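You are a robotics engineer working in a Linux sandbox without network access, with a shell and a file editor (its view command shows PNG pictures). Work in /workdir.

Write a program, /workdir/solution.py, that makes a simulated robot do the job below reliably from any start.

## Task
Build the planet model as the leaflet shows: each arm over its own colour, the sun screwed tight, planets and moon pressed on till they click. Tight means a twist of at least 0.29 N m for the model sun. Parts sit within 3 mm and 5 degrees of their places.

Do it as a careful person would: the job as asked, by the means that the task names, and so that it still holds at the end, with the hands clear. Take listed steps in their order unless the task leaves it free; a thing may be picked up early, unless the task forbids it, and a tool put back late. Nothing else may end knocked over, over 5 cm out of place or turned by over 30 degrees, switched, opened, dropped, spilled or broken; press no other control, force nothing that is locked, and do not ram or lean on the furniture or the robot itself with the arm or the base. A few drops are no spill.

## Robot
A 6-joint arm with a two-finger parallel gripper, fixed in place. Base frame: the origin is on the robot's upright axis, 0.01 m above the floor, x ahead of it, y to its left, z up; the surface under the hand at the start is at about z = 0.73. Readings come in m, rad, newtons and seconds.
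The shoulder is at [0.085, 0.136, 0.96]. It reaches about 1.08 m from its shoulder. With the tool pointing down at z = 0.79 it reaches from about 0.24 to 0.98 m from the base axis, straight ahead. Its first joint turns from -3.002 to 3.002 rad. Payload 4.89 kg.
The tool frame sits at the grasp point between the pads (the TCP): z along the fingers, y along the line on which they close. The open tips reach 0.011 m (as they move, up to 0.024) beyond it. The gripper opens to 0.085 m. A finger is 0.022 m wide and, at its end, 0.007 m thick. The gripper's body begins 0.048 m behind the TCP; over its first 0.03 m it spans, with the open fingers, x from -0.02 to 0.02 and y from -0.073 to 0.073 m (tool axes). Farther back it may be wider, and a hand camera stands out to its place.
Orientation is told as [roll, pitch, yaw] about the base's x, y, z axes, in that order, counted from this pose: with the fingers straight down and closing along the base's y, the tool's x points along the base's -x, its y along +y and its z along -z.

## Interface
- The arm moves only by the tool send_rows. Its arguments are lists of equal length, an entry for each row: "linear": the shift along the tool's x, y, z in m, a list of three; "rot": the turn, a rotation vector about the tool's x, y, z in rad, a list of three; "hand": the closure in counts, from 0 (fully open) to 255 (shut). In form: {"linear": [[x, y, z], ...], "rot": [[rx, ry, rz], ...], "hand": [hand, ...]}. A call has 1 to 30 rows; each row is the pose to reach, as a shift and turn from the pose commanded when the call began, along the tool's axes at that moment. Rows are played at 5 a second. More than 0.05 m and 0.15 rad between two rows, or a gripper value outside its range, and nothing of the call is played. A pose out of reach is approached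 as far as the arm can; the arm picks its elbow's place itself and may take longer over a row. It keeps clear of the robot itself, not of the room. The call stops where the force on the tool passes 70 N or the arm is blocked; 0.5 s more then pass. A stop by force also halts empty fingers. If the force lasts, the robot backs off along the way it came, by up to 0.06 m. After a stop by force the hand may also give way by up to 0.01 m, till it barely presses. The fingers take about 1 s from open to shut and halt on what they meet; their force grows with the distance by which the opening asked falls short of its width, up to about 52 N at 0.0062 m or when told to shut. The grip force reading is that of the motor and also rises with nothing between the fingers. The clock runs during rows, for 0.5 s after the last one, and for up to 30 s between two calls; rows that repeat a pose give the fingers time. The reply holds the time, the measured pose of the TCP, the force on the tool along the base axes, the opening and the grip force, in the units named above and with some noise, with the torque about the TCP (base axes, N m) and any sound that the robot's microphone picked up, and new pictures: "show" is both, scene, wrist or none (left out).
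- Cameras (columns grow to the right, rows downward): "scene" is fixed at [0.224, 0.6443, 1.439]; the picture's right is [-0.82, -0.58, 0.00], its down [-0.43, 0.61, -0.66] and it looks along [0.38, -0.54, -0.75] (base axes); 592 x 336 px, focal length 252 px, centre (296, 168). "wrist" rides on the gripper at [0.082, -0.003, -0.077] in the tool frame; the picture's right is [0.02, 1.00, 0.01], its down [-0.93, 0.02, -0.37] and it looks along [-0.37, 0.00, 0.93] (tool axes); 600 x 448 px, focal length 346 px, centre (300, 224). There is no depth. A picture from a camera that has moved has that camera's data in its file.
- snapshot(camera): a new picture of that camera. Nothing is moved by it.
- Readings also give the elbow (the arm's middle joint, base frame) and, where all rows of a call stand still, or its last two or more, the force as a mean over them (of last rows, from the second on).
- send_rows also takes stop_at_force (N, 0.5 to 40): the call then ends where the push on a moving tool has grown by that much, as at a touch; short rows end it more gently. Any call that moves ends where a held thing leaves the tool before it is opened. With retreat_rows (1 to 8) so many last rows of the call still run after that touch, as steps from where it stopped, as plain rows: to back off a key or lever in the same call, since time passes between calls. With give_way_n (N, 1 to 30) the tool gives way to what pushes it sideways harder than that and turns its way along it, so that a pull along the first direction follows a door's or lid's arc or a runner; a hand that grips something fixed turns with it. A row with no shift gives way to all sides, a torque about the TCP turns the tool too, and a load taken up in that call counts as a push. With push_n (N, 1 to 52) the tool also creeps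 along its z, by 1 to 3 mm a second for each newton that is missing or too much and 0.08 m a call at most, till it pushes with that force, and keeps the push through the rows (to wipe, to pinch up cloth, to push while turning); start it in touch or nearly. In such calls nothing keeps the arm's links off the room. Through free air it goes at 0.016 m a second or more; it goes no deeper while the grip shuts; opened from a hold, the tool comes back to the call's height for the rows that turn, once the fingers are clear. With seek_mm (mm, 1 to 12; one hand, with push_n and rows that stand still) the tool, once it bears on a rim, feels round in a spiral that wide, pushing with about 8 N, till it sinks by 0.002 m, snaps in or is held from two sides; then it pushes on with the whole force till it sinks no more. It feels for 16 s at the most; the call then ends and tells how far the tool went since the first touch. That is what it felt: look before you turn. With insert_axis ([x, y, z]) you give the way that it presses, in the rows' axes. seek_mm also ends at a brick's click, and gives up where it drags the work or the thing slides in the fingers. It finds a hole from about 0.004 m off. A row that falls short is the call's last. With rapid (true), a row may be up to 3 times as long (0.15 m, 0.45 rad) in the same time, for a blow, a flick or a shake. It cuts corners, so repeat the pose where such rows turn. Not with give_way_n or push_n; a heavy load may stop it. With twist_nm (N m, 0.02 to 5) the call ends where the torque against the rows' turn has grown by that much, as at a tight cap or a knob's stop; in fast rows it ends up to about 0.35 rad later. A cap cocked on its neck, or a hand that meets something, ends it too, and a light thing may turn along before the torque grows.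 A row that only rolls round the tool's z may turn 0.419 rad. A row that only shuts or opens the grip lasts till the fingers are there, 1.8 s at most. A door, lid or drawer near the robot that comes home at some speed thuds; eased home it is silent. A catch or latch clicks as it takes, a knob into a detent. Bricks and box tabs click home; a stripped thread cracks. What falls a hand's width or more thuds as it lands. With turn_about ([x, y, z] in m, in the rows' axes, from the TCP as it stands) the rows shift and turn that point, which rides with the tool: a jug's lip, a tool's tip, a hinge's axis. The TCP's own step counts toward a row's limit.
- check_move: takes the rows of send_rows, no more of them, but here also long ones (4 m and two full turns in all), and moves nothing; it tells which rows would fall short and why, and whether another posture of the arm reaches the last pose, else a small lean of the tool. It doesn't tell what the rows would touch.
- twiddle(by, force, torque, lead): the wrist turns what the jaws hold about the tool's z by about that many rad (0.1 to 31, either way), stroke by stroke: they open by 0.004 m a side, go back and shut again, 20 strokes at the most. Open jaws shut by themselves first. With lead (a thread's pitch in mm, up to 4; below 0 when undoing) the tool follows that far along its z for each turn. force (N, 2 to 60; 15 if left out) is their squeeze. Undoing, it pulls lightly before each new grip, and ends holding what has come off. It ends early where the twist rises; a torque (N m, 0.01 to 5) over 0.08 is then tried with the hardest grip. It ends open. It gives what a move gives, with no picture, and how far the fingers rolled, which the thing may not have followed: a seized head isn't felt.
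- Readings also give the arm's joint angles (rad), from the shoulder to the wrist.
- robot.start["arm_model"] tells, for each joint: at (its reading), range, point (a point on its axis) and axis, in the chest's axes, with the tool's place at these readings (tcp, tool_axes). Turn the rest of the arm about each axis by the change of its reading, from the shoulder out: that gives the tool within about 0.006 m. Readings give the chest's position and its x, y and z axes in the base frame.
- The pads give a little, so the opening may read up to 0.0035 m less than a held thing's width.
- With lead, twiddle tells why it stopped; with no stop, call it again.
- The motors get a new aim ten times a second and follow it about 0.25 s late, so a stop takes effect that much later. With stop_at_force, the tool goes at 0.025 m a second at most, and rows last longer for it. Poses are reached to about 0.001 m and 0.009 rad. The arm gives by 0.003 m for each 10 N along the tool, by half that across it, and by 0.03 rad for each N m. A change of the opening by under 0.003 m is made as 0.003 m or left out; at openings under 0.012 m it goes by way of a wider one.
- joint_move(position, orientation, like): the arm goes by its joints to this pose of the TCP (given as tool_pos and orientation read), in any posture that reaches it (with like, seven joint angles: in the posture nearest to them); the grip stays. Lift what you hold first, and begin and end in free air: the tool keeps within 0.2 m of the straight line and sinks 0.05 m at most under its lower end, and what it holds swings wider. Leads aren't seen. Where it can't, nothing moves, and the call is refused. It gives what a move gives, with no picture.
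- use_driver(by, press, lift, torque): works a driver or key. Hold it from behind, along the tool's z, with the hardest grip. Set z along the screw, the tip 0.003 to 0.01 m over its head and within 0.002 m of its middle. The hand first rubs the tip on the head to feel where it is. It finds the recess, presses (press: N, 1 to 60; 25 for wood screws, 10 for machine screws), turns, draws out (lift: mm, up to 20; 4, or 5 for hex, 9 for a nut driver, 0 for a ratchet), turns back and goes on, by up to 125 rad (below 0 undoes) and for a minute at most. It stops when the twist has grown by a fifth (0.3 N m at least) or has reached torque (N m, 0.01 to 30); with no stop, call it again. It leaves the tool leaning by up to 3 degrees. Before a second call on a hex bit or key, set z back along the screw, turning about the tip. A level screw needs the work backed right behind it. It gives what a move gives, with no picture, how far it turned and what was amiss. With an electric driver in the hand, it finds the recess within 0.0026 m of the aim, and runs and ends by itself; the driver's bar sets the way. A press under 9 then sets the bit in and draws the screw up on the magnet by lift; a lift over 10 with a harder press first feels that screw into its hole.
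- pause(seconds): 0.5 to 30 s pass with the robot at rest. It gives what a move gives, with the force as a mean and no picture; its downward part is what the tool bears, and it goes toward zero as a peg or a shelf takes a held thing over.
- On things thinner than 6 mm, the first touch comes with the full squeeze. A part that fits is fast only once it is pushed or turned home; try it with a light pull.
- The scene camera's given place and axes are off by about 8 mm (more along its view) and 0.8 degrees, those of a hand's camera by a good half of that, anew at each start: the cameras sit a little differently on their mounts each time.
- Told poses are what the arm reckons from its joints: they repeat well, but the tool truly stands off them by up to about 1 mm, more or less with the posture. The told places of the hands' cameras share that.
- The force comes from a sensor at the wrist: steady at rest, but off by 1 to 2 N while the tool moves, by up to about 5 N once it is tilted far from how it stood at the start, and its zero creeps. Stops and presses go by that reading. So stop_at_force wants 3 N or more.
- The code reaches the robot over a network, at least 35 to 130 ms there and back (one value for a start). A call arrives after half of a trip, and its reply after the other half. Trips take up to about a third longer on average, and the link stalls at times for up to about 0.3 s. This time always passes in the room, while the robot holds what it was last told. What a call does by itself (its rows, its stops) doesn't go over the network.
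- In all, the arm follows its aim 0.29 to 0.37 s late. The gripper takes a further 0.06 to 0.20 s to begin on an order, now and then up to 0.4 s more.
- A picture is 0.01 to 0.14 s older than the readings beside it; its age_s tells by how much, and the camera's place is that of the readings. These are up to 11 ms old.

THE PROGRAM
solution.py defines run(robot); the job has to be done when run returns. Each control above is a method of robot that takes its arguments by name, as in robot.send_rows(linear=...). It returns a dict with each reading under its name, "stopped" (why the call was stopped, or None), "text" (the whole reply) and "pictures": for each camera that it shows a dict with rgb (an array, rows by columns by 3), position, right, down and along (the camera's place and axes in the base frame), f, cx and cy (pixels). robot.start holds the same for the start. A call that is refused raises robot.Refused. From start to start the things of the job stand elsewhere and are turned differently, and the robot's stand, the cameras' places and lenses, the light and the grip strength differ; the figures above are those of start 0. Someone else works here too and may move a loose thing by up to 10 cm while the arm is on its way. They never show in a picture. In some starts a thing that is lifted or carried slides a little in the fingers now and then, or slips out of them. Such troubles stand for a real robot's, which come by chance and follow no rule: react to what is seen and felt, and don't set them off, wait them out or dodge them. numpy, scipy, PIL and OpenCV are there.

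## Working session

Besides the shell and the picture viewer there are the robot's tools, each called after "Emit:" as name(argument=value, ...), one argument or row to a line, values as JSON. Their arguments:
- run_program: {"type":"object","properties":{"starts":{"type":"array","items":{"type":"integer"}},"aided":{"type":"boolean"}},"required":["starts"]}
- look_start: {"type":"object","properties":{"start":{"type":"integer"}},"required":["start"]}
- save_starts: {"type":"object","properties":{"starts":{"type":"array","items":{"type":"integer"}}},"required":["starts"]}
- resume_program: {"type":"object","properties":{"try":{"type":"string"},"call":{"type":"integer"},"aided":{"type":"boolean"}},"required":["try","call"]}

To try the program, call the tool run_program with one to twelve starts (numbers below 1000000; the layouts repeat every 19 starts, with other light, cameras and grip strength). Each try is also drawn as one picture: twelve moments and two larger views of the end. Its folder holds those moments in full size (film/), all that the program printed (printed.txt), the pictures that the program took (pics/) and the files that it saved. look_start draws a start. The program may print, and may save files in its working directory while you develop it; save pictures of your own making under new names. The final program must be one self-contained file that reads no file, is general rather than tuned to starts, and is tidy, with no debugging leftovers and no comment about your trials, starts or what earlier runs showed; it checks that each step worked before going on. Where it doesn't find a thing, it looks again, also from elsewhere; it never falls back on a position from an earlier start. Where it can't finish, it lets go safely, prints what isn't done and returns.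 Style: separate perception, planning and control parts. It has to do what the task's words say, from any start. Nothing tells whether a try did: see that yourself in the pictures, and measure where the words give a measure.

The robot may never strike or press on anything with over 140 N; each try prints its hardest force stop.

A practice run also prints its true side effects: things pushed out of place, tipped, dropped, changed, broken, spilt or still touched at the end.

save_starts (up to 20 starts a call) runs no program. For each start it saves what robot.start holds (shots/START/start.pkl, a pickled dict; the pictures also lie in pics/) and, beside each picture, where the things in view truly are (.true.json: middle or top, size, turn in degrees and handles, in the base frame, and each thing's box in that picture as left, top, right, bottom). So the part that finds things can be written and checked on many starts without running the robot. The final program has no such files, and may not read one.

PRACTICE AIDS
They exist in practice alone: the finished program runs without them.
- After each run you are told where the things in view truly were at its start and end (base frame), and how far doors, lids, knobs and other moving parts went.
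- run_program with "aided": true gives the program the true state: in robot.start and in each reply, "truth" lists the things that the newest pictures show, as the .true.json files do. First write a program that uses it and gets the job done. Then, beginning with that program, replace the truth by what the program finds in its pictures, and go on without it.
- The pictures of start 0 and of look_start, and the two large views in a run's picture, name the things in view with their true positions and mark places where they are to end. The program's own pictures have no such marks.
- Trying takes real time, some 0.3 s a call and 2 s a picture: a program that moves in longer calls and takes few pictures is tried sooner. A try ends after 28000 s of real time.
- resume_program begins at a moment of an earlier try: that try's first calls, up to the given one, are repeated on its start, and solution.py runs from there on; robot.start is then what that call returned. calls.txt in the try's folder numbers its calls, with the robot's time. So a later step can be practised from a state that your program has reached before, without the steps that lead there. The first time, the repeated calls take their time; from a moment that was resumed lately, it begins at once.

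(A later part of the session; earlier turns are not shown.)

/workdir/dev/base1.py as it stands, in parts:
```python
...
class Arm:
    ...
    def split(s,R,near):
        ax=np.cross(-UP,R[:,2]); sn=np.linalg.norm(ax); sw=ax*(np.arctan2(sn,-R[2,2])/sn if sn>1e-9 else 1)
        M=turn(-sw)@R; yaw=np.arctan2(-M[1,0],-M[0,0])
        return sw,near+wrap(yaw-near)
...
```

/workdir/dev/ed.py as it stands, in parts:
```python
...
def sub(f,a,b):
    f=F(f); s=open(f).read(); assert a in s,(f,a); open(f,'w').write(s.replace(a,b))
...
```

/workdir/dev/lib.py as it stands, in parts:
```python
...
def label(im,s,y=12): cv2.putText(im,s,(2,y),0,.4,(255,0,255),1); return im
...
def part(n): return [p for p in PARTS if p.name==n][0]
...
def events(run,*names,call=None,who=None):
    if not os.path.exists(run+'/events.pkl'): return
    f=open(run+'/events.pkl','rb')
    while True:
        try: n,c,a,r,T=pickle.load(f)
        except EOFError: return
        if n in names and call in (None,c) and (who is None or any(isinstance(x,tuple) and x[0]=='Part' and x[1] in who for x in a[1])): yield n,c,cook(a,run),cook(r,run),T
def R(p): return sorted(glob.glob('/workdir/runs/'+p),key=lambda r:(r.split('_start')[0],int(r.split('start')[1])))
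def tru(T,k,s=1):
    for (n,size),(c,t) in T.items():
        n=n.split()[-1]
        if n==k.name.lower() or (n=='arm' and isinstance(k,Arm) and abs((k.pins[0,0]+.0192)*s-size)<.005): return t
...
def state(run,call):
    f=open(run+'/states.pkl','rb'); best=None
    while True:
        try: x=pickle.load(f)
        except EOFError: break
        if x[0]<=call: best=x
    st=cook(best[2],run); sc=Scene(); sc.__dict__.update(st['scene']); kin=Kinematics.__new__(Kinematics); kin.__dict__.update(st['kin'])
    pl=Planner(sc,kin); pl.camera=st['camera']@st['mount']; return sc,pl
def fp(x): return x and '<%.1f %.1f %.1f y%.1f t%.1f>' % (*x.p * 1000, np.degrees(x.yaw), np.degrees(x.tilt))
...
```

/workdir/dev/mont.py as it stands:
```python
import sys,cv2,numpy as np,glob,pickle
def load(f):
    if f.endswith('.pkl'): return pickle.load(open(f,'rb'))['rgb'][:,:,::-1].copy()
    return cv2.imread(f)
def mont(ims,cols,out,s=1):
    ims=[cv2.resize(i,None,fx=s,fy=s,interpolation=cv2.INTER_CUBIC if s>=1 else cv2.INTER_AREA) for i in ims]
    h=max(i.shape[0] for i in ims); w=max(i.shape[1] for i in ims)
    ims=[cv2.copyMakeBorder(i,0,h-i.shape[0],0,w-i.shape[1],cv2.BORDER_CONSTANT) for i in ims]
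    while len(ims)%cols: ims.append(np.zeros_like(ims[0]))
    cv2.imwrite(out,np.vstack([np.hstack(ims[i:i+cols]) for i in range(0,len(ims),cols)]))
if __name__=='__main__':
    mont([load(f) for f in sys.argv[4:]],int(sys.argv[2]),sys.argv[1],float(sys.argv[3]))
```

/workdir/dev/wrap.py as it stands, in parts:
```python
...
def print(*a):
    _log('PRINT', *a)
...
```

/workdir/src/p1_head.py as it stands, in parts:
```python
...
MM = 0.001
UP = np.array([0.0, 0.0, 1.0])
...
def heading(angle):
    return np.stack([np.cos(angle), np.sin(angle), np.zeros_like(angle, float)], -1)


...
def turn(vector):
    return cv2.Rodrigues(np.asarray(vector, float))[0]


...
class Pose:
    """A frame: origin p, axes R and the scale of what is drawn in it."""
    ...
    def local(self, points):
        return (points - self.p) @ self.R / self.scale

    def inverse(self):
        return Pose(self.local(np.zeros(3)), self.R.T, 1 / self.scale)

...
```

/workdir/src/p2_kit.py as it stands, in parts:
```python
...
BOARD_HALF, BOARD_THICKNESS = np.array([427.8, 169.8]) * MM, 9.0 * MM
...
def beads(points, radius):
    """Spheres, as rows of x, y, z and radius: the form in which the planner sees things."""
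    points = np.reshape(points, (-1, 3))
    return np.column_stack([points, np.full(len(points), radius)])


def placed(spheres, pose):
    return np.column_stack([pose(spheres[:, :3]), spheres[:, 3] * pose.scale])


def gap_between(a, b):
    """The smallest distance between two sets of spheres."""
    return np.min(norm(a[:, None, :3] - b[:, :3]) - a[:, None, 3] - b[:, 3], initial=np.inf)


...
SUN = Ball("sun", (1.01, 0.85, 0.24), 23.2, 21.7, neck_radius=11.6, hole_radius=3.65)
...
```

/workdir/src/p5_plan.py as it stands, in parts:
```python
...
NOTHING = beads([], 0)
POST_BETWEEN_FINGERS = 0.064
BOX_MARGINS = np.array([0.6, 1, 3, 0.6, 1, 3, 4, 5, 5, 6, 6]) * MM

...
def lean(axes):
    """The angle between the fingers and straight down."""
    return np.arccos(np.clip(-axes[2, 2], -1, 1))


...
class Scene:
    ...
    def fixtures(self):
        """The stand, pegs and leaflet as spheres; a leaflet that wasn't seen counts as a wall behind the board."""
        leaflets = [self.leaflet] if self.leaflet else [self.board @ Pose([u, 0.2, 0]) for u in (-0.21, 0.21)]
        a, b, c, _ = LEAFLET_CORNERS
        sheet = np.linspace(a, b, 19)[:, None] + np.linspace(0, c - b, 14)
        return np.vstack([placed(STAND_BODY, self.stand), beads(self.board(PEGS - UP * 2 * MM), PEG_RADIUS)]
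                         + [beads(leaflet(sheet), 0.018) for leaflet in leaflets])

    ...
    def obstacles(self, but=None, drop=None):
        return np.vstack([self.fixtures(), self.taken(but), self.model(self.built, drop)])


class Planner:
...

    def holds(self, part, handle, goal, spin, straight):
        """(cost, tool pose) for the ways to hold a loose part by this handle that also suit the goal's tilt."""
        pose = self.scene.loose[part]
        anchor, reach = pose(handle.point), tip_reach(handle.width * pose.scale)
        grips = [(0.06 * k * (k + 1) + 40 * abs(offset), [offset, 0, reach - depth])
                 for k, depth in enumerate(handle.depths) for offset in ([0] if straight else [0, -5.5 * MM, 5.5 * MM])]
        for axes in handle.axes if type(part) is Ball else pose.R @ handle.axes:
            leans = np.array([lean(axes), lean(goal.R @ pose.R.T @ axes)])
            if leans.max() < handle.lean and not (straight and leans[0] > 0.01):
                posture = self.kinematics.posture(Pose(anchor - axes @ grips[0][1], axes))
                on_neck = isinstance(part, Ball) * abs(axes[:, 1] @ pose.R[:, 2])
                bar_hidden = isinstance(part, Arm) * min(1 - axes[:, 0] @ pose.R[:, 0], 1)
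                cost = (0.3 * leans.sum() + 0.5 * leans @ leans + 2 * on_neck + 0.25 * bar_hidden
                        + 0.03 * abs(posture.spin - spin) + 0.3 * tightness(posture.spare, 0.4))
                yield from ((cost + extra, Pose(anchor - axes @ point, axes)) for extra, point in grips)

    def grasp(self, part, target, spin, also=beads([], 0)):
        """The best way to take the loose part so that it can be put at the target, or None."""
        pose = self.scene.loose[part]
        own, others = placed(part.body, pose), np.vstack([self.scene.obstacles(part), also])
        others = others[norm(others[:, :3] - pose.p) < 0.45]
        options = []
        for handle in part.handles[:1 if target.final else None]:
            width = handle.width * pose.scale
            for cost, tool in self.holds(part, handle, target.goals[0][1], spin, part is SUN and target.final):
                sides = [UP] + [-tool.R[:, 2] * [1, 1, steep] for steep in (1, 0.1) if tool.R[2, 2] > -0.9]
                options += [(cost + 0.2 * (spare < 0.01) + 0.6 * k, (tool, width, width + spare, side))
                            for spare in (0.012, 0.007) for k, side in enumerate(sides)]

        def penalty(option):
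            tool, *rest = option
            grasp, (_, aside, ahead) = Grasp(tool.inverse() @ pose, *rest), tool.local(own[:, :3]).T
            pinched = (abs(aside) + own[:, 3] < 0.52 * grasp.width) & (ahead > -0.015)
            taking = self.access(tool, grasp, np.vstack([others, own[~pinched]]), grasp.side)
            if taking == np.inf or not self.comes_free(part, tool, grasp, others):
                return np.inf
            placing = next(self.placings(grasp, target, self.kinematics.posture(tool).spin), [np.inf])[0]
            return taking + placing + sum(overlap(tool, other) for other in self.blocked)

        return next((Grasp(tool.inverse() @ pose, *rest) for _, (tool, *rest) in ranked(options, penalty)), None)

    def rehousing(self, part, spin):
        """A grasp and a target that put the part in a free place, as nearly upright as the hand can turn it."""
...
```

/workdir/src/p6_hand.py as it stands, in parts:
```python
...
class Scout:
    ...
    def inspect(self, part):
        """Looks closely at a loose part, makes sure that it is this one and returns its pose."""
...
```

```bash
cd /workdir && cat src/p1*.py src/p2*.py; ls runs/035_start75 runs/035_start75/pics | head -30; grep -n -i moon runs/035_start75/log.txt | head -20
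```

```text
"""Builds the planet model: arms and sleeve on the post, sun screwed tight, planets and moon pressed on."""
from collections import namedtuple
from copy import copy
from heapq import heapify, heappop, heappush, nlargest
from itertools import islice, product, takewhile

import cv2
import numpy as np
from scipy.ndimage import maximum_filter
from scipy.optimize import linear_sum_assignment
from scipy.spatial.transform import Rotation

# ======================================================================================================================
# Geometry helpers
# ======================================================================================================================

MM = 0.001
UP = np.array([0.0, 0.0, 1.0])
TOOL_DOWN = np.diag([-1.0, 1.0, -1.0])


def norm(v):
    return np.linalg.norm(v, axis=-1)


def unit(v):
    v = np.asarray(v, float)
    return v / np.maximum(norm(v), 1e-12)[..., None]


def wrap(angle):
    return (angle + np.pi) % (2 * np.pi) - np.pi


def heading(angle):
    return np.stack([np.cos(angle), np.sin(angle), np.zeros_like(angle, float)], -1)


def bearing(v):
    return np.arctan2(v[..., 1], v[..., 0])


def turn(vector):
    return cv2.Rodrigues(np.asarray(vector, float))[0]


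def turn_vector(matrix):
    return Rotation.from_matrix(matrix).as_rotvec()


def swing(a, b):
    """The shortest turn vector that takes direction a to direction b."""
    axis = np.cross(a, b)
    return unit(axis) * np.arctan2(norm(axis), a @ b)


def tool_axes(yaw, pitch=0.0):
    """The tool's axes with the camera looking along the heading yaw; a negative pitch points the fingers that way."""
    return turn(UP * yaw) @ turn([0, pitch, 0]) @ TOOL_DOWN


class Pose:
    """A frame: origin p, axes R and the scale of what is drawn in it."""

    def __init__(self, p, R=np.eye(3), scale=1.0):
        self.p, self.R, self.scale = np.array(p, float), R, scale

    def __call__(self, points):
        return self.p + self.scale * np.asarray(points) @ self.R.T

    def __matmul__(self, other):
        return Pose(self(other.p), self.R @ other.R, self.scale * other.scale)

    def local(self, points):
        return (points - self.p) @ self.R / self.scale

    def inverse(self):
        return Pose(self.local(np.zeros(3)), self.R.T, 1 / self.scale)

    def shifted(self, by):
        return Pose(self.p + by, self.R, self.scale)

    def turned(self, by, about=None):
        about = self.p if about is None else about
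        return Pose(about + turn(by) @ (self.p - about), turn(by) @ self.R, self.scale)

    def nudged(self, x):
        """Changed by seven numbers: shift, turn and growth."""
        return Pose(self.p + x[:3], turn(x[3:6]) @ self.R, self.scale * (1 + x[6]))

    @property
    def yaw(self):
        return bearing(self.R[:, 0])

    @property
    def tilt(self):
        return np.arccos(np.clip(self.R[2, 2], -1, 1))


HERE = Pose([0, 0, 0])


def line(a, b, count):
    """Points and tangents along a straight edge, its ends left out."""
    a, b = np.array(a, float), np.array(b, float)
    return np.hstack([a + np.outer(np.linspace(0.12, 0.88, count), b - a), np.tile(unit(b - a), (count, 1))])


def circle(centre, radius, count):
    """Points and tangents round a level circle."""
    angles = np.arange(count) * 2 * np.pi / count
    return np.hstack([np.asarray(centre) + radius * heading(angles), heading(angles + np.pi / 2)])


def polygon(corners, count):
    return np.vstack([line(a, b, count) for a, b in zip(corners, np.roll(corners, -1, 0))])


def level_grid(centre, half, cell, yaw=0.0):
    """A level grid of points; its columns run along the heading yaw."""
    u, v = np.meshgrid(*[np.arange(-int(h / cell), int(h / cell) + 1) * cell for h in np.broadcast_to(half, 2)])
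    return centre + u[..., None] * heading(yaw) + v[..., None] * heading(yaw + np.pi / 2)


# ======================================================================================================================
# The kit: nominal shapes, scaled to what the camera measures, and colours as shares of the board's white
# ======================================================================================================================

BOARD_HALF, BOARD_THICKNESS = np.array([427.8, 169.8]) * MM, 9.0 * MM
BOARD_CORNERS = np.array([[1, 1, 0], [-1, 1, 0], [-1, -1, 0], [1, -1, 0]]) * [*BOARD_HALF, 0]
PEGS, PEG_RADIUS = np.array(list(product((219, 292, 365), (-10, 58, 126), [7.4]))) * MM, 6.7 * MM
LEAFLET_CORNERS = np.array([[-210, 0, 0], [210, 0, 0], [210, 187, 263], [-210, 187, 263]]) * MM
STAND_RADIUS, STAND_TOP = 89.5 * MM, 19.6 * MM
COLLAR_TOP, POST_TOP = 25.4 * MM, 149.8 * MM
KITE = np.array([[19.9, 0, 19.6], [66.6, -19.45, 19.6], [84.3, 0, 19.6], [66.6, 19.45, 19.6]]) * MM
SECTORS = [turn(UP * k * np.pi / 4) for k in range(8)]
KITE_EDGES = np.vstack([polygon(KITE @ sector.T, 6) for sector in SECTORS])
HUB_HEIGHT, HOLE_HALF = 11.65 * MM, 5.85 * MM
BAR_HALF, BAR_HEIGHT = 4.8 * MM, 3.8 * MM
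RISER_RADIUS, RISER_TOP, PIN_RADIUS, PIN_TOP = 3.7 * MM, 21.4 * MM, 1.8 * MM, 28.2 * MM
RING_RESTS = [(17.5 * MM, 0.75), (11.5 * MM, 2.7)]  # the height and tilt of Saturn's ring when it lies on its rim


def flanks(foot, radius, height, eye, count):
    """The two sides of an upright cylinder."""
    side = unit(np.cross(UP, eye - foot)) * radius
    return np.vstack([line(foot + s, foot + s + UP * height, count) for s in (side, -side)])


def bar_outline(a, b, eye):
    """The two outermost of a flat bar's four long edges."""
    side = unit(np.cross(UP, b - a)) * BAR_HALF
    offsets = sorted((s + UP * z for s in (side, -side) for z in (0, BAR_HEIGHT)), key=np.cross(b - a, eye - a).dot)
    return np.vstack([line(a + s, b + s, int(3 + norm(b - a) / 0.012)) for s in offsets[::3]])


def pin_outline(foot, eye):
    return np.vstack([flanks(foot + UP * BAR_HEIGHT, RISER_RADIUS, RISER_TOP - BAR_HEIGHT, eye, 5),
                      circle(foot + UP * RISER_TOP, RISER_RADIUS, 8),
                      flanks(foot + UP * RISER_TOP, PIN_RADIUS, PIN_TOP - RISER_TOP, eye, 2)])


def beads(points, radius):
    """Spheres, as rows of x, y, z and radius: the form in which the planner sees things."""
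    points = np.reshape(points, (-1, 3))
    return np.column_stack([points, np.full(len(points), radius)])


def placed(spheres, pose):
    return np.column_stack([pose(spheres[:, :3]), spheres[:, 3] * pose.scale])


def gap_between(a, b):
    """The smallest distance between two sets of spheres."""
    return np.min(norm(a[:, None, :3] - b[:, :3]) - a[:, None, 3] - b[:, 3], initial=np.inf)


def attitudes(yaws, pitches):
    """The tool's axes for all these angles, given in degrees."""
    return np.array([tool_axes(*angles) for angles in np.radians(list(product(yaws, pitches)))])


MAX_LEAN = 0.95
# Where a part can be held: a point, the width there, how far the finger tips go past it, the tool's axes and most lean.
Handle = namedtuple("Handle", "point width depths axes lean", defaults=[MAX_LEAN])
FROM_ABOVE = attitudes(range(0, 360, 10), range(-48, 49, 6))
FROM_ANYWHERE = attitudes(range(0, 360, 10), range(-180, 180, 6))
ACROSS_BAR = attitudes((0, 180), range(-180, 180, 6))
ON_FACES = turn([np.pi / 2, 0, 0]) @ ACROSS_BAR


class Sleeve:
    """A hub with a square hole. Its frame lies in the middle of its underside."""

    def __init__(self, name, colour, radius, height, hole_turn=0.0):
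        self.name, self.colour, self.radius, self.height = name, np.array(colour), radius, height
        self.rim = circle(np.zeros(3), radius, 28)
        self.hole = polygon(heading(hole_turn + np.pi / 4 * np.arange(1, 8, 2)) * HOLE_HALF * 2 ** 0.5, 3)
        self.foot, self.face = 0.0, height
        self.handles = [Handle(UP * height, 2 * radius, height - np.array([1.3, 3.3, 5.3, 7.0]) * MM, FROM_ABOVE),
                        Handle(UP * height / 2, 2 * radius, [6 * MM, 4 * MM], FROM_ANYWHERE),
                        Handle(UP * height / 2, height, [0, -4 * MM], ON_FACES)]
        self.body = np.vstack([beads(circle(UP * z, radius - 5 * MM, 10)[:, :3], 5 * MM)
                               for z in (5 * MM, height - 5 * MM)])

    def outline(self, eye):
        """The end that faces the eye, with its hole, and the near part of the other end's rim."""
        far, near = np.outer([0, self.height][::1 if eye[2] > self.height / 2 else -1], np.eye(6)[2])
        seen = (unit(self.rim[:, :3]) * unit(eye - self.rim[:, :3])).sum(1) * self.height > 2 * MM
        return np.vstack([self.rim + near, self.hole + near, self.rim[seen] + far])

    def patch(self, eye):
        """Points that show the part's own colour."""
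        return circle(UP * self.height * np.clip(0.5 + unit(eye)[2], 0, 1), 0.78 * self.radius, 20)[:, :3]

    def features(self, eye):
        """Outlines, each with its patch, all of which have to show."""
        return [(Sleeve.outline(self, eye), self.patch(eye))]


class Arm(Sleeve):
    """A hub with a bar along x that carries one or two pins."""

    def __init__(self, name, colour, hole_turn, *pins):
        super().__init__(name, colour, 14.4 * MM, HUB_HEIGHT, np.radians(hole_turn))
        self.pins = np.array([[x, y, 0] for x, y in pins]) * MM
        self.bars = list(zip([heading(0.0) * self.radius, *self.pins], self.pins))
        self.spine = np.linspace(*self.bars[0], 20) + UP * BAR_HEIGHT
        along = [np.linspace(a, b, int(norm(b - a) / 0.006)) + UP * BAR_HEIGHT / 2 for a, b in self.bars]
        upright = [np.linspace(pin + UP * 0.006, pin + UP * (PIN_TOP - RISER_RADIUS), 4) for pin in self.pins]
        sides = [bar + s * unit(np.cross(UP, bar[-1] - bar[0])) for bar in along for s in (-3 * MM, 3 * MM)]
        self.body = np.vstack([self.body, beads(np.vstack(sides), BAR_HEIGHT / 2), beads(upright, RISER_RADIUS)])
        self.risers = np.vstack([np.linspace(pin + UP * 0.01, pin + UP * RISER_TOP, 5) for pin in self.pins])
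        for point in self.spine[6::4] - UP * BAR_HEIGHT / 2:
            self.handles += [Handle(point, 2 * BAR_HALF, [8 * MM, 4 * MM, MM], ACROSS_BAR, 1.45),
                             Handle(point, BAR_HEIGHT, [3 * MM], ON_FACES, 0.4)]

    def limb_features(self, eye):
        return [(np.vstack([bar_outline(a, b, eye) for a, b in self.bars]), self.spine),
                (np.vstack([pin_outline(pin, eye) for pin in self.pins]), self.risers)]

    def limb_outline(self, eye):
        return np.vstack([outline for outline, _ in self.limb_features(eye)])

    def outline(self, eye):
        return np.vstack([super().outline(eye), self.limb_outline(eye)])

    def features(self, eye):
        return super().features(eye) + self.limb_features(eye)


class Ball:
    """A ball that stands on a neck round its hole. Its frame lies in its middle; the neck ends at z = -foot."""

    def __init__(self, name, colour, radius, foot, neck_radius=4.2, hole_radius=2.1, banded=False):
        self.name, self.colour, self.radius, self.banded = name, np.array(colour), radius * MM, banded
        self.foot, self.face, self.neck_radius, self.hole_radius = foot * MM, 0.0, neck_radius * MM, hole_radius * MM
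        depths = np.array([8, 6, 4.5] if radius > 20 else [6, 4.5, 3]) * MM
        self.handles = [Handle(np.zeros(3), 2 * self.radius, depths, FROM_ABOVE)]
        self.body = beads(np.zeros(3), self.radius)
        rim = np.hypot(self.neck_radius, self.foot)
        self.fallen_tilt = np.arccos(self.foot / rim) + np.arccos(min((self.radius - 0.5 * MM) / rim, 0.95))

    def outline(self, eye):
        rim = circle(np.zeros(3), self.radius * (1 + 0.5 * self.radius ** 2 / (eye @ eye)), 36)
        return (rim.reshape(-1, 3) @ turn(swing(UP, unit(eye))).T).reshape(-1, 6)

    def patch(self, eye):
        """Points towards the top, where the light is most even."""
        middle = unit(unit(eye) + UP)
        ring = circle(np.zeros(3), middle[2] ** 2, 12)[:, :3] @ turn(swing(UP, middle)).T
        return self.radius * unit(np.vstack([middle + ring * spread for spread in (0.37, 0.66, 1.0)]))

    def features(self, eye):
        return [(self.outline(eye), self.patch(eye))]


class RingedBall(Ball):
    """Saturn, which is seen and held by its ring. Its frame lies in the middle of the ring."""

    def __init__(self, globe, colour, radius, foot):
        super().__init__(globe.name, colour, radius, foot)
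        self.globe = globe
        self.handles = [self.handles[0]._replace(axes=FROM_ANYWHERE)]
        self.body = np.vstack([beads(UP * (self.globe.foot - self.foot), self.globe.radius),
                               beads(circle(np.zeros(3), self.radius - 2 * MM, 24)[:, :3], 2 * MM)])

    def outline(self, eye):
        rim = circle(np.zeros(3), self.radius, 48)
        rim[:, 2] = -1.3 * MM * np.sign(eye[2] * (rim[:, :2] @ eye[:2] - self.radius ** 2))
        return rim

    def patch(self, eye):
        return circle(np.zeros(3), 0.82 * self.radius, 24)[:, :3]


# The leaflet's order: the arms from the bottom up, the sleeve, the sun, the large planets, then the small ones.
ARMS = [Arm("blue arm", (0.24, 0.47, 0.92), 45, (184.9, 0)),
        Arm("teal arm", (0.28, 0.82, 0.83), 45, (165.4, 0)),
        Arm("brown arm", (0.58, 0.39, 0.26), 0, (143.9, 0)),
        Arm("orange arm", (1.00, 0.58, 0.23), 0, (120.6, 0)),
        Arm("red arm", (0.87, 0.23, 0.21), 0, (99.2, 0)),
        Arm("green arm", (0.31, 0.74, 0.33), 0, (81.7, 0), (81.7, -33.4)),
        Arm("yellow arm", (0.99, 0.89, 0.28), 45, (64.3, 0)),
        Arm("grey arm", (0.61, 0.61, 0.63), 45, (48.9, 0))]
SQUARE_ARM = ARMS[2]  # its hole lies square to its bar, so its field faces a side of the post
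SLEEVE = Sleeve("sleeve", (0.59, 0.43, 0.12), 11.5 * MM, 17.5 * MM)
SUN = Ball("sun", (1.01, 0.85, 0.24), 23.2, 21.7, neck_radius=11.6, hole_radius=3.65)
# Each planet with the number of its arm and of its pin on that arm.
PLANETS = {Ball("Jupiter", (0.92, 0.64, 0.39), 18.1, 19.7, banded=True): (3, 0),
           RingedBall(Ball("Saturn", (0.8, 0.6, 0.38), 15.0, 17.0), (0.92, 0.84, 0.62), 25.2, 21.0): (2, 0),
           Ball("Uranus", (0.50, 0.84, 0.85), 12.95, 14.1): (1, 0),
           Ball("Neptune", (0.26, 0.41, 0.80), 12.2, 14.0): (0, 0),
           Ball("moon", (0.89, 0.89, 0.88), 7.7, 8.1): (5, 1),
           Ball("Mercury", (0.58, 0.57, 0.56), 8.6, 9.5): (7, 0),
           Ball("Venus", (0.95, 0.89, 0.50), 10.6, 11.5): (6, 0),
           Ball("Earth", (0.24, 0.49, 0.53), 10.7, 12.5): (5, 0),
           Ball("Mars", (0.80, 0.30, 0.22), 8.95, 10.1): (4, 0)}
PARTS = [*ARMS, SLEEVE, SUN, *PLANETS]
STAND_BODY = np.vstack([beads(circle(UP * STAND_TOP / 2, r * MM, r // 2)[:, :3], STAND_TOP / 2) for r in (20, 50, 80)]
                       + [beads(np.linspace(UP * COLLAR_TOP, UP * (POST_TOP - 6 * MM), 16), 6 * MM)])


runs/035_start75:
calls.txt
events.pkl
film
film.png
log.txt
pics
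printed.txt
solution.py
states.pkl

runs/035_start75/pics:
000_scene.json
000_scene.png
000_wrist.json
000_wrist.png
003_wrist.json
003_wrist.png
006_wrist.json
006_wrist.png
010_wrist.json
010_wrist.png
013_wrist.json
013_wrist.png
016_wrist.json
016_wrist.png
018_wrist.json
018_wrist.png
021_wrist.json
021_wrist.png
91:  54  104.0 locate ((blue arm teal arm brown arm orange arm red arm green arm yellow arm grey arm sleeve sun Jupiter Saturn Uranus Neptune moon Mercury Venus Earth Mars) (v3 v5 v8 v10 v12 v14 v16 v18 v20 v22 v24 v26 v28 v30 v34 v36 v38 v40 v42 v44 v46 v48 v50 v52 v54) <710.8 223.4 755.5 y-86.2 t0.0> [366] None 0.3 () () ()) -> {sun:<774.2 -44.6 777.0 y0.0 t0.0>, Mars:<801.9 -196.3 765.3 y0.0 t0.0>, Uranus:<649.2 -215.6 770.4 y0.0 t0.0>, Saturn:<567.8 -67.5 776.2 y0.0 t0.9>, Venus:<750.7 -181.5 766.7 y0.0 t0.0>, Neptune:<677.6 -120.5 769.5 y0.0 t0.0>, red arm:<629.0 473.7 754.8 y103.5 t0.6>, blue arm:<808.0 703.1 755.3 y-63.2 t0.4>, Jupiter:<546.1 136.8 775.9 y0.0 t0.0>, yellow arm:<519.7 544.0 754.7 y46.0 t0.9>, brown arm:<776.7 468.2 755.2 y94.1 t0.6>, sleeve:<526.5 465.0 754.6 y57.1 t0.9>, moon:<909.1 -30.9 755.0 y0.0 t0.0>, orange arm:<655.6 588.5 754.6 y-76.0 t0.5>, teal arm:<720.3 481.3 754.6 y84.3 t0.8>, Mercury:<710.0 -202.4 764.9 y0.0 t0.0>, green arm:<643.6 -86.1 755.0 y112.2 t0.8>, Earth:<907.1 177.8 755.7 y0.0 t0.0>} 42.1s 
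161: 100  223.1 locate ((blue arm teal arm brown arm orange arm red arm green arm yellow arm grey arm sleeve sun Jupiter Saturn Uranus Neptune moon Mercury Venus Earth Mars) (v56 v58 v60 v62 v64 v66 v68 v72 v74 v76 v78 v80 v82 v84 v86 v88 v90 v92 v94 v96 v98 v100) <710.8 223.4 755.5 y-86.2 t0.0> [366] None 0.3 ((sun <774.2 -44.6 777.0 y0.0 t0.0>) (Mars <801.9 -196.3 765.3 y0.0 t0.0>) (Uranus <649.2 -215.6 770.4 y0.0 t0.0>) (Saturn <567.8 -67.5 776.2 y0.0 t0.9>) (Venus <750.7 -181.5 766.7 y0.0 t0.0>) (Neptune <677.6 -120.5 769.5 y0.0 t0.0>) (red arm <629.0 473.7 754.8 y103.5 t0.6>) (blue arm <808.0 703.1 755.3 y-63.2 t0.4>) (Jupiter <546.1 136.8 775.9 y0.0 t0.0>) (yellow arm <519.7 544.0 754.7 y46.0 t0.9>) (brown arm <776.7 468.2 755.2 y94.1 t0.6>) (sleeve <526.5 465.0 754.6 y57.1 t0.9>) (moon <909.1 -30.9 755.0 y0.0 t0.0>) (orange arm <655.6 588.5 754.6 y-76.0 t0.5>) (teal arm <720.3 481.3 754.6 y84.3 t0.8>) (Mercury <710.0 -202.4 764.9 y0.0 t0.0>) (green arm <643.6 -86.1 755.0 y112.2 t0.8>) (Earth <907.1 177.8 755.7 y0.0 t0.0>)) () ()) -> {Neptune:<677.5 -120.5 769.5 y0.0 t0.0>, sun:<774.0 -44.8 777.3 y0.0 t0.0>, Mars:<801.7 -196.4 765.4 y0.0 t0.0>, Venus:<750.5 -181.7 766.8 y0.0 t0.0>, Uranus:<649.0 -215.6 769.8 y0.0 t0.0>, Saturn:<567.8 -67.5 776.3 y0.0 t0.6>, Jupiter:<546.0 137.3 776.9 y0.0 t0.0>, red arm:<629.3 473.7 755.1 y103.5 t0.6>, teal arm:<720.2 481.0 755.1 y84.4 t1.2>, sleeve:<526.7 464.6 755.3 y56.6 t0.9>, yellow arm:<519.9 543.7 755.6 y45.6 t0.4>, moon:<909.2 -31.3 755.4 y0.0 t0.0>, Mercury:<709.8 -202.4 764.9 y0.0 t0.0>, green arm:<643.5 -86.1 755.0 y112.2 t0.6>, grey arm:<550.6 24.8 754.9 y20.7 t0.2>, blue arm:<808.2 703.4 755.1 y-63.1 t0.6>, brown arm:<776.8 468.0 755.1 y94.0 t0.8>, orange arm:<655.8 588.2 755.5 y-75.9 t0.7>, Earth:<907.0 178.1 756.6 y0.0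 t0.0>} 17.6s 
890: 488 1064.6 > install ( moon)
900: 494 1079.8 locate ((moon) (v490 v492 v494) <710.8 223.4 755.5 y-86.2 t0.0> [883] [ 0.9092 -0.0313  0.7554] 0.15 ((moon <909.2 -31.3 755.4 y0.0 t0.0>)) () (green arm red arm sleeve Jupiter yellow arm grey arm Neptune Saturn blue arm orange arm brown arm Uranus sun teal arm)) -> {moon:<909.7 -31.4 755.0 y0.0 t0.0>}  
901: 494 1079.8 refresh ( moon (v490 v492 v494) [ 0.9092 -0.0313  0.7554]) -> None  
902: 494 1079.8 identify ( moon (v490 v492 v494)) -> True  0.46
903: 494 1079.8 orient_ball (moon <909.7 -31.4 755.0 y0.0 t0.0> (v490 v492 v494) <710.8 223.4 755.5 y-86.2 t0.0> True) -> (<909.7 -31.4 755.0 y0.0 t0.0> [ 0.8075  0.4163 -0.4178])  
907: 496 1084.0 orient_ball (moon <909.8 -31.4 755.0 y0.0 t0.0> (v490 v492 v494 v496) <710.8 223.4 755.5 y-86.2 t0.0> True) -> (<909.8 -31.4 755.0 y0.0 t0.0> [-0.4543  0.7868 -0.4178])  
911: 498 1089.2 orient_ball (moon <909.7 -31.4 755.0 y0.0 t0.0> (v490 v492 v494 v496 v498) <710.8 223.4 755.5 y-86.2 t0.0> True) -> (<909.7 -31.4 755.0 y0.0 t0.0> [ 0.1298 -0.9584 -0.2542])  
915: 500 1096.6 orient_ball (moon <909.8 -31.4 755.1 y0.0 t0.0> (v490 v492 v494 v496 v498 v500) <710.8 223.4 755.5 y-86.2 t0.0> True) -> (<909.8 -31.4 755.1 y0.0 t0.0> None)  
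916: 500 1096.6 inspect ( moon) -> <909.8 -31.4 755.1 y0.0 t0.0>  
917: 500 1096.6 grasp ( moon T24 1.706) -> None 3.8s 
918: 500 1096.6 > rehouse ( moon)
919: 500 1096.6 grasp ( moon T60 1.706) -> None 3.9s 
920: 500 1096.6 PRINT moon: the hand can't get at it
921: 500 1096.6 > install ( moon)
931: 506 1118.8 locate ((moon) (v502 v504 v506) <710.8 223.4 755.5 y-86.2 t0.0> [883] [ 0.9098 -0.0314  0.7551] 0.15 ((moon <909.8 -31.4 755.1 y0.0 t0.0>)) () (green arm red arm sleeve Jupiter yellow arm grey arm Neptune Saturn blue arm orange arm brown arm Uranus sun teal arm)) -> {moon:<909.8 -31.2 755.0 y0.0 t0.0>}  
932: 506 1118.8 refresh ( moon (v502 v504 v506) [ 0.9098 -0.0314  0.7551]) -> None  
933: 506 1118.8 identify ( moon (v502 v504 v506)) -> True  0.43
934: 506 1118.8 orient_ball (moon <909.8 -31.2 755.0 y0.0 t0.0> (v502 v504 v506) <710.8 223.4 755.5 y-86.2 t0.0> True) -> (<909.8 -31.2 755.0 y0.0 t0.0> [ 0.8921  0.1719 -0.4178])  
```

```bash
cd /workdir/dev && cat > t_c75.py <<'E'
from lib import *
run=R('035_start75')[0]
sc,pl=state(run,500)
M=part('moon')
print(fp(sc.board),fp(sc.leaflet),fp(sc.loose[M]))
print('board local',sc.board.local(sc.loose[M].p), 'leaflet local', sc.leaflet and sc.leaflet.local(sc.loose[M].p))
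ims=[]
for n,c,a,r,T in events(run,'orient_ball',call=500):
    print(tru(T,M))
    for k,v in T.items():
        if 'leaf' in k[0]: print(v)
    for v in a[2]:
        ims.append(label(v.c['rgb'][:,:,::-1].copy(),str(v.call)))
import inspect
print(inspect.getsource(mont))
mont(ims,3)
E
python t_c75.py
```

```text
<710.8 223.4 755.5 y-86.2 t0.0> <951.2 263.9 746.3 y-76.2 t0.0> <909.2 -31.3 755.4 y0.0 t0.0>
board local [ 0.2621  0.1775 -0.    ] leaflet local [ 0.2713 -0.109   0.009 ]
None
def mont(ims,cols,out,s=1):
    ims=[cv2.resize(i,None,fx=s,fy=s,interpolation=cv2.INTER_CUBIC if s>=1 else cv2.INTER_AREA) for i in ims]
    h=max(i.shape[0] for i in ims); w=max(i.shape[1] for i in ims)
    ims=[cv2.copyMakeBorder(i,0,h-i.shape[0],0,w-i.shape[1],cv2.BORDER_CONSTANT) for i in ims]
    while len(ims)%cols: ims.append(np.zeros_like(ims[0]))
    cv2.imwrite(out,np.vstack([np.hstack(ims[i:i+cols]) for i in range(0,len(ims),cols)]))
Traceback (most recent call last):
  File "/workdir/dev/t_c75.py", line 16, in <module>
    mont(ims,3)
    ~~~~^^^^^^^
TypeError: mont() missing 1 required positional argument: 'out'
```

```bash
cd /workdir/dev && sed -i "s#^mont(ims,3)#mont(ims,3,'/workdir/tmp/m.png')#" t_c75.py && python t_c75.py >/dev/null; cat ../runs/035_start75/printed.txt | tail -30
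```

```text
(no output)
```

View /workdir/tmp/m.png

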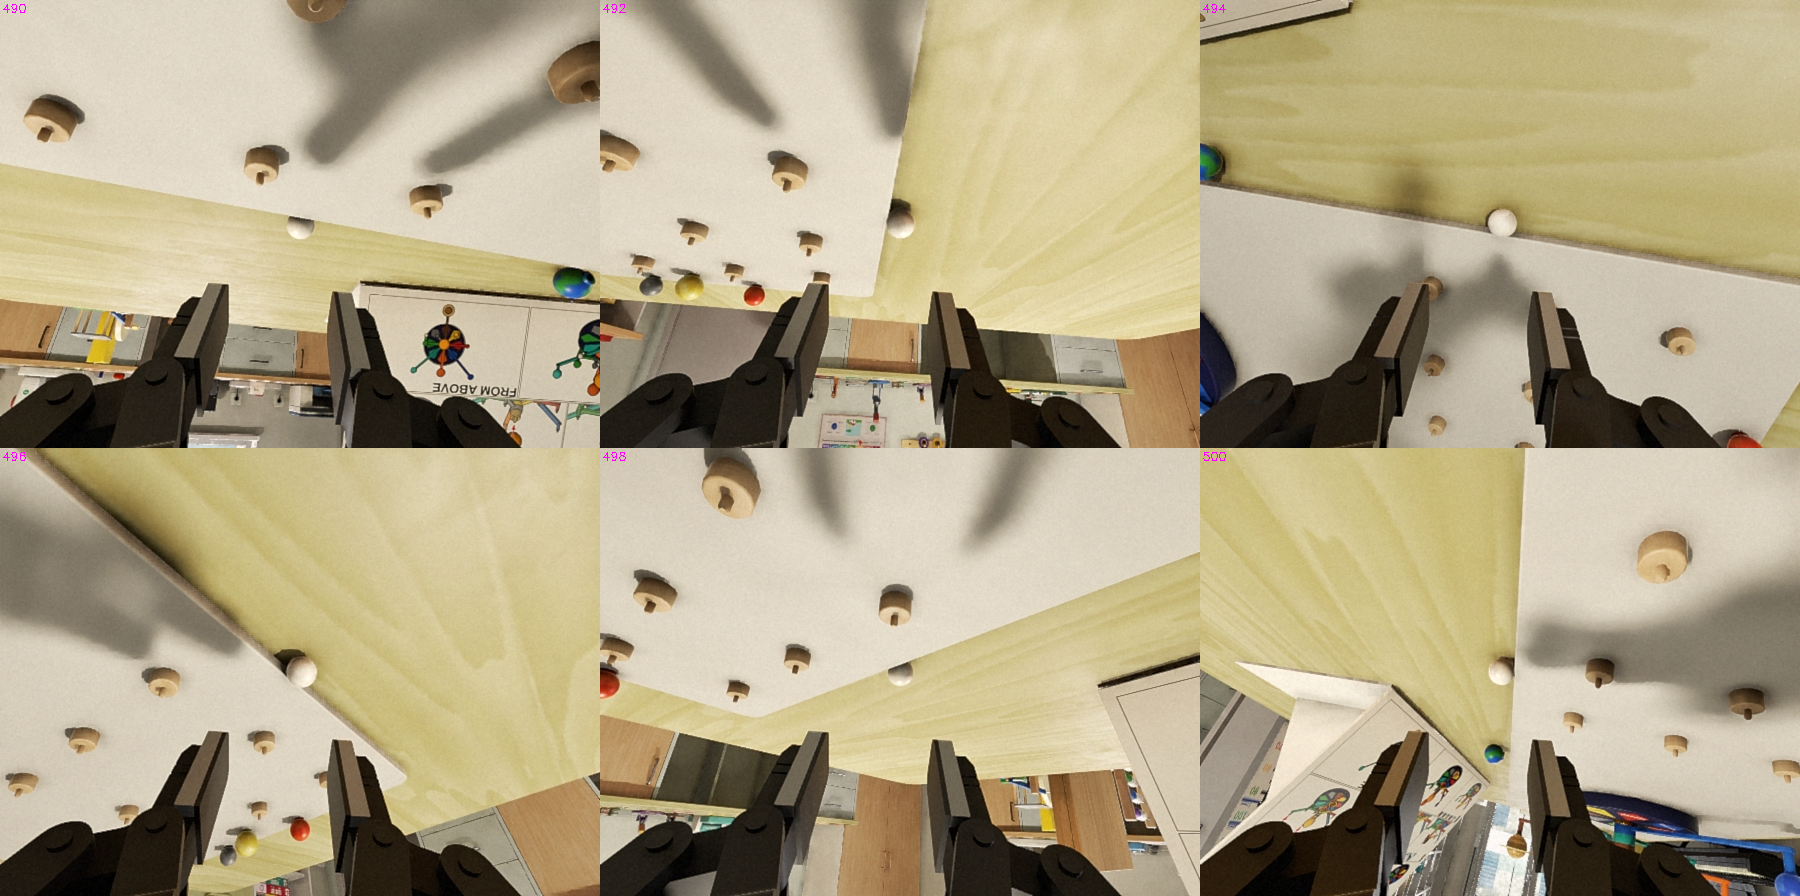

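```bash
cd /workdir && grep -n -A8 "^def ground" src/*.py; cd dev; cat > t_edge.py <<'E'
from lib import *
rng=np.random.default_rng(int(sys.argv[1]))
N=int(sys.argv[2])
runs=R('035_*')
bad=0
for i in range(N):
    run=runs[rng.integers(len(runs))]
    name=['moon','Mercury','Mars','Venus','Earth'][rng.choice(5,p=[.5,.2,.2,.05,.05])]
    call=[int(l.split()[0]) for l in open(run+'/log.txt') if '> install ( %s)'%name in l][0]
    sc,pl=state(run,call); k=part(name); s=sc.stand.scale
    side=rng.integers(4); r=(k.radius*s+rng.uniform(-.0007,.001))/sc.board.scale
    u=rng.uniform(-1,1)
    loc=[[u*.4,BOARD_HALF[1]+r],[u*.4,-BOARD_HALF[1]-r],[BOARD_HALF[0]+r,u*.16],[u*.4,BOARD_HALF[1]+r]][side]
    tilt=[0,k.fallen_tilt,rng.uniform(k.fallen_tilt,3)][rng.integers(3)]
    P=Pose(sc.board([*loc,0])+UP*((k.foot if tilt==0 else k.radius)*s-BOARD_THICKNESS),turn(heading(rng.uniform(0,6.3))*tilt),s)
    if gap_between(placed(k.body,P),sc.obstacles(k))<0: continue
    sc.loose[k]=P; t=time.time()
    plan=pl.rehousing(k,0.)
    if plan:
        tool=P@plan[0].held.inverse(); msg='held %s lean %.0f goal tilt %.0f'%(plan[0].held.p*1000,np.degrees(lean(tool.R)),np.degrees(plan[1].goals[0][1].tilt))
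    else: bad+=1; msg='NONE leaflet gap %.3f'%gap_between(placed(k.body,P),sc.fixtures())
    print(run[-7:],name,side,'%.2f'%u,fp(P),msg,'%.1fs'%(time.time()-t),flush=True)
print('bad',bad)
E
(python t_edge.py 1 16 > ../tmp/e1.txt 2>&1 &) ; python t_edge.py 2 16; sleep 20; cat ../tmp/e1.txt
```

```text
src/p4_find.py:61:def ground(board, points, margin=0.0):
src/p4_find.py-62-    """The height of the board, widened by the margin, or of the table under these points."""
src/p4_find.py-63-    beside = (abs(board.local(points)[..., :2]) > BOARD_HALF + margin).any(-1)
src/p4_find.py-64-    return board.p[2] - beside * BOARD_THICKNESS * board.scale
src/p4_find.py-65-
src/p4_find.py-66-
src/p4_find.py-67-def first_poses(part, spot, view, board):
src/p4_find.py-68-    """The ways in which the part could lie if the view shows it at this spot."""
src/p4_find.py-69-    ray = (spot - view.camera.p) / (spot - view.camera.p)[2]
start78 moon 1 -0.82 <492.5 539.1 745.4 y125.0 t129.3> held [-5.5     0.     17.5245] lean 0 goal tilt 129 16.1s
start76 moon 2 0.12 <730.4 -182.5 738.2 y0.0 t0.0> held [ 5.5     0.     17.5423] lean 0 goal tilt 0 0.7s
start76 moon 2 0.93 <860.1 -182.8 737.8 y22.2 t65.3> held [-5.5     0.     17.5423] lean 0 goal tilt 65 4.2s
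start72 moon 2 0.55 <776.0 -213.4 742.5 y-14.7 t65.3> NONE leaflet gap 0.062 9.8s
start70 Mercury 1 -0.79 <643.2 420.7 746.7 y20.3 t62.6> NONE leaflet gap 0.184 10.5s
start78 Mars 2 0.03 <662.7 -185.6 746.6 y-20.6 t62.0> held [ 5.5     0.     17.5772] lean 0 goal tilt 62 13.7s
start70 Mars 1 0.66 <579.8 -139.2 748.2 y0.0 t0.0> held [-5.5     0.     19.0865] lean 12 goal tilt 0 0.8s
start76 Mercury 0 -0.92 <890.8 622.4 739.6 y0.0 t0.0> NONE leaflet gap 0.104 0.8s
start71 Mars 3 0.95 <380.7 -840.7 751.4 y0.0 t0.0> held [ 5.5     0.     17.5975] lean 0 goal tilt 0 0.3s
start77 moon 3 0.21 <733.2 -531.7 739.2 y0.0 t0.0> NONE leaflet gap 0.054 4.0s
start78 moon 3 -0.02 <828.3 236.4 745.4 y-12.2 t65.3> NONE leaflet gap 0.048 9.0s
start74 Mars 0 0.01 <932.4 182.6 754.9 y8.9 t62.0> NONE leaflet gap 0.010 4.6s
start69 Mercury 2 -0.41 <644.4 -185.7 755.7 y0.0 t0.0> held [-5.5     0.     20.5773] lean 42 goal tilt 0 3.3s
start77 moon 1 -0.78 <778.5 -27.6 739.2 y0.0 t0.0> held [-5.5     0.     20.5261] lean 48 goal tilt 0 3.7s
start72 moon 1 -0.22 <523.3 305.4 742.5 y3.1 t104.3> NONE leaflet gap 0.028 13.7s
start74 moon 3 -0.40 <940.4 349.8 754.0 y0.0 t0.0> NONE leaflet gap 0.012 2.4s
bad 8
start73 Earth 2 0.90 <814.9 -321.6 751.2 y-67.5 t93.4> held [ 0.      0.     20.4434] lean 18 goal tilt 72 32.3s
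start73 moon 2 0.51 <752.0 -315.2 748.1 y-24.0 t65.3> NONE leaflet gap 0.060 8.6s
start73 moon 3 -0.73 <886.2 415.3 748.1 y-160.7 t108.3> NONE leaflet gap 0.063 4.8s
start70 Mars 0 0.96 <912.6 -294.6 748.2 y0.0 t0.0> held [ 5.5    -0.     17.5865] lean 18 goal tilt 0 0.9s
start71 moon 2 0.94 <319.2 -853.8 749.4 y0.0 t0.0> NONE leaflet gap 0.060 3.5s
start69 Mars 1 -0.92 <587.0 614.0 755.1 y-7.4 t62.0> held [-5.5     0.     17.5927] lean 0 goal tilt 62 6.1s
start72 Mercury 0 0.19 <870.5 140.6 743.4 y2.1 t62.6> held [ 5.5     0.     17.5752] lean 0 goal tilt 63 6.3s
start78 Mercury 3 0.64 <827.3 -14.8 746.2 y-147.0 t137.3> NONE leaflet gap 0.046 21.0s
start78 Mars 0 -0.84 <830.7 545.2 746.6 y-84.6 t156.0> held [ 5.5     0.     19.0772] lean 12 goal tilt 156 11.5s
start78 moon 2 0.29 <701.9 -183.9 745.8 y0.0 t0.0> NONE leaflet gap 0.053 5.8s
start79 moon 1 0.61 <554.3 -51.0 743.8 y-11.7 t168.0> NONE leaflet gap 0.156 16.4s
```

```bash
cd /workdir && cat dev/ed.py && cat > tmp/e.py <<'E'
import sys; sys.path.insert(0,'/workdir/dev')
from ed import *
sub(5,'''BOX_MARGINS = np''','''PAD_OFFSETS = np.array([0, -5.5, 5.5, -7.5, 7.5]) * MM  # a part's place across the pads; the outermost only to move it
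BOX_MARGINS = np''')
sub(5,'''    def holds(self, part, handle, goal, spin, straight):
        """(cost, tool pose) for the ways to hold a loose part by this handle that also suit the goal's tilt."""
        pose = self.scene.loose[part]
''','''    def holds(self, part, handle, target, spin):
        """(cost, tool pose) for the ways to hold a loose part by this handle that also suit the target's tilt."""
        pose, goal, straight = self.scene.loose[part], target.goals[0][1], part is SUN and target.final
        offsets = PAD_OFFSETS[:1 if straight else 3 if target.final or type(part) is not Ball else None]
''')
sub(5,'''for offset in ([0] if straight else [0, -5.5 * MM, 5.5 * MM])]''','''for offset in offsets]''')
sub(5,'''self.holds(part, handle, target.goals[0][1], spin, part is SUN and target.final)''','''self.holds(part, handle, target, spin)''')
sub(5,'''also=beads([], 0))''','''also=NOTHING)''')
E
python tmp/e.py; cd dev; (python t_edge.py 1 16 > ../tmp/e1.txt 2>&1 &) ; python t_edge.py 2 16; sleep 20; cat ../tmp/e1.txt
```

```text
import glob
def F(n): return glob.glob(f'/workdir/src/p{n}*.py')[0] if isinstance(n,int) else n
def sub(f,a,b):
    f=F(f); s=open(f).read(); assert a in s,(f,a); open(f,'w').write(s.replace(a,b))
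def between(f,a,b,new):
    f=F(f); s=open(f).read(); i=s.index(a); j=s.index(b,i+1) if b else len(s); open(f,'w').write(s[:i]+new+s[j:])
start78 moon 1 -0.82 <492.5 539.1 745.4 y125.0 t129.3> held [-7.5     0.     20.5245] lean 18 goal tilt 108 42.3s
start76 moon 2 0.12 <730.4 -182.5 738.2 y0.0 t0.0> held [-7.5     0.     17.5423] lean 0 goal tilt 0 0.9s
start76 moon 2 0.93 <860.1 -182.8 737.8 y22.2 t65.3> held [-5.5     0.     17.5423] lean 0 goal tilt 65 8.2s
start72 moon 2 0.55 <776.0 -213.4 742.5 y-14.7 t65.3> NONE leaflet gap 0.062 16.2s
start70 Mercury 1 -0.79 <643.2 420.7 746.7 y20.3 t62.6> held [-7.5     0.     20.5714] lean 12 goal tilt 9 6.5s
start78 Mars 2 0.03 <662.7 -185.6 746.6 y-20.6 t62.0> held [ 5.5     0.     17.5772] lean 0 goal tilt 62 21.4s
start70 Mars 1 0.66 <579.8 -139.2 748.2 y0.0 t0.0> held [-7.5     0.     17.5865] lean 0 goal tilt 0 0.4s
start76 Mercury 0 -0.92 <890.8 622.4 739.6 y0.0 t0.0> NONE leaflet gap 0.104 1.1s
start71 Mars 3 0.95 <380.7 -840.7 751.4 y0.0 t0.0> held [ 5.5     0.     17.5975] lean 0 goal tilt 0 0.4s
start77 moon 3 0.21 <733.2 -531.7 739.2 y0.0 t0.0> held [ 7.5     0.     17.5261] lean 0 goal tilt 0 2.9s
start78 moon 3 -0.02 <828.3 236.4 745.4 y-12.2 t65.3> NONE leaflet gap 0.048 14.4s
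start74 Mars 0 0.01 <932.4 182.6 754.9 y8.9 t62.0> NONE leaflet gap 0.010 7.2s
start69 Mercury 2 -0.41 <644.4 -185.7 755.7 y0.0 t0.0> held [-7.5     0.     17.5773] lean 0 goal tilt 0 0.5s
start77 moon 1 -0.78 <778.5 -27.6 739.2 y0.0 t0.0> held [-7.5    -0.     17.5261] lean 0 goal tilt 0 0.5s
start72 moon 1 -0.22 <523.3 305.4 742.5 y3.1 t104.3> held [-7.5    0.    20.536] lean 48 goal tilt 104 22.7s
start74 moon 3 -0.40 <940.4 349.8 754.0 y0.0 t0.0> held [ 7.5     0.     19.0505] lean 12 goal tilt 0 1.6s
bad 4
start73 Earth 2 0.90 <814.9 -321.6 751.2 y-67.5 t93.4> held [ 0.      0.     20.4434] lean 18 goal tilt 72 74.7s
start73 moon 2 0.51 <752.0 -315.2 748.1 y-24.0 t65.3> held [ 7.5     0.     17.5463] lean 0 goal tilt 65 9.3s
start73 moon 3 -0.73 <886.2 415.3 748.1 y-160.7 t108.3> held [-7.5     0.     19.0463] lean 6 goal tilt 65 0.6s
start70 Mars 0 0.96 <912.6 -294.6 748.2 y0.0 t0.0> held [ 7.5     0.     17.5865] lean 0 goal tilt 0 0.5s
start71 moon 2 0.94 <319.2 -853.8 749.4 y0.0 t0.0> held [-7.5   -0.    17.542] lean 0 goal tilt 0 0.4s
start69 Mars 1 -0.92 <587.0 614.0 755.1 y-7.4 t62.0> held [-5.5     0.     17.5927] lean 0 goal tilt 62 14.9s
start72 Mercury 0 0.19 <870.5 140.6 743.4 y2.1 t62.6> held [ 5.5     0.     17.5752] lean 0 goal tilt 63 11.0s
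start78 Mercury 3 0.64 <827.3 -14.8 746.2 y-147.0 t137.3> held [ 7.5     0.     19.0625] lean 30 goal tilt 106 19.5s
start78 Mars 0 -0.84 <830.7 545.2 746.6 y-84.6 t156.0> held [ 7.5     0.     17.5772] lean 12 goal tilt 156 35.6s
start78 moon 2 0.29 <701.9 -183.9 745.8 y0.0 t0.0> held [-7.5     0.     17.5245] lean 0 goal tilt 0 0.5s
start79 Mars 3 -0.51 <858.7 436.8 745.1 y-115.2 t146.5> held [ 5.5     0.     20.5994] lean 18 goal tilt 119 11.1s
start70 moon 3 -0.25 <962.8 173.5 745.9 y92.4 t99.1> NONE leaflet gap 0.061 13.8s
start76 moon 0 -0.48 <889.2 443.2 737.8 y23.2 t65.3> NONE leaflet gap 0.049 8.2s
start69 moon 0 -0.14 <917.6 280.9 753.9 y94.1 t157.7> NONE leaflet gap 0.058 24.4s
bad 10
```

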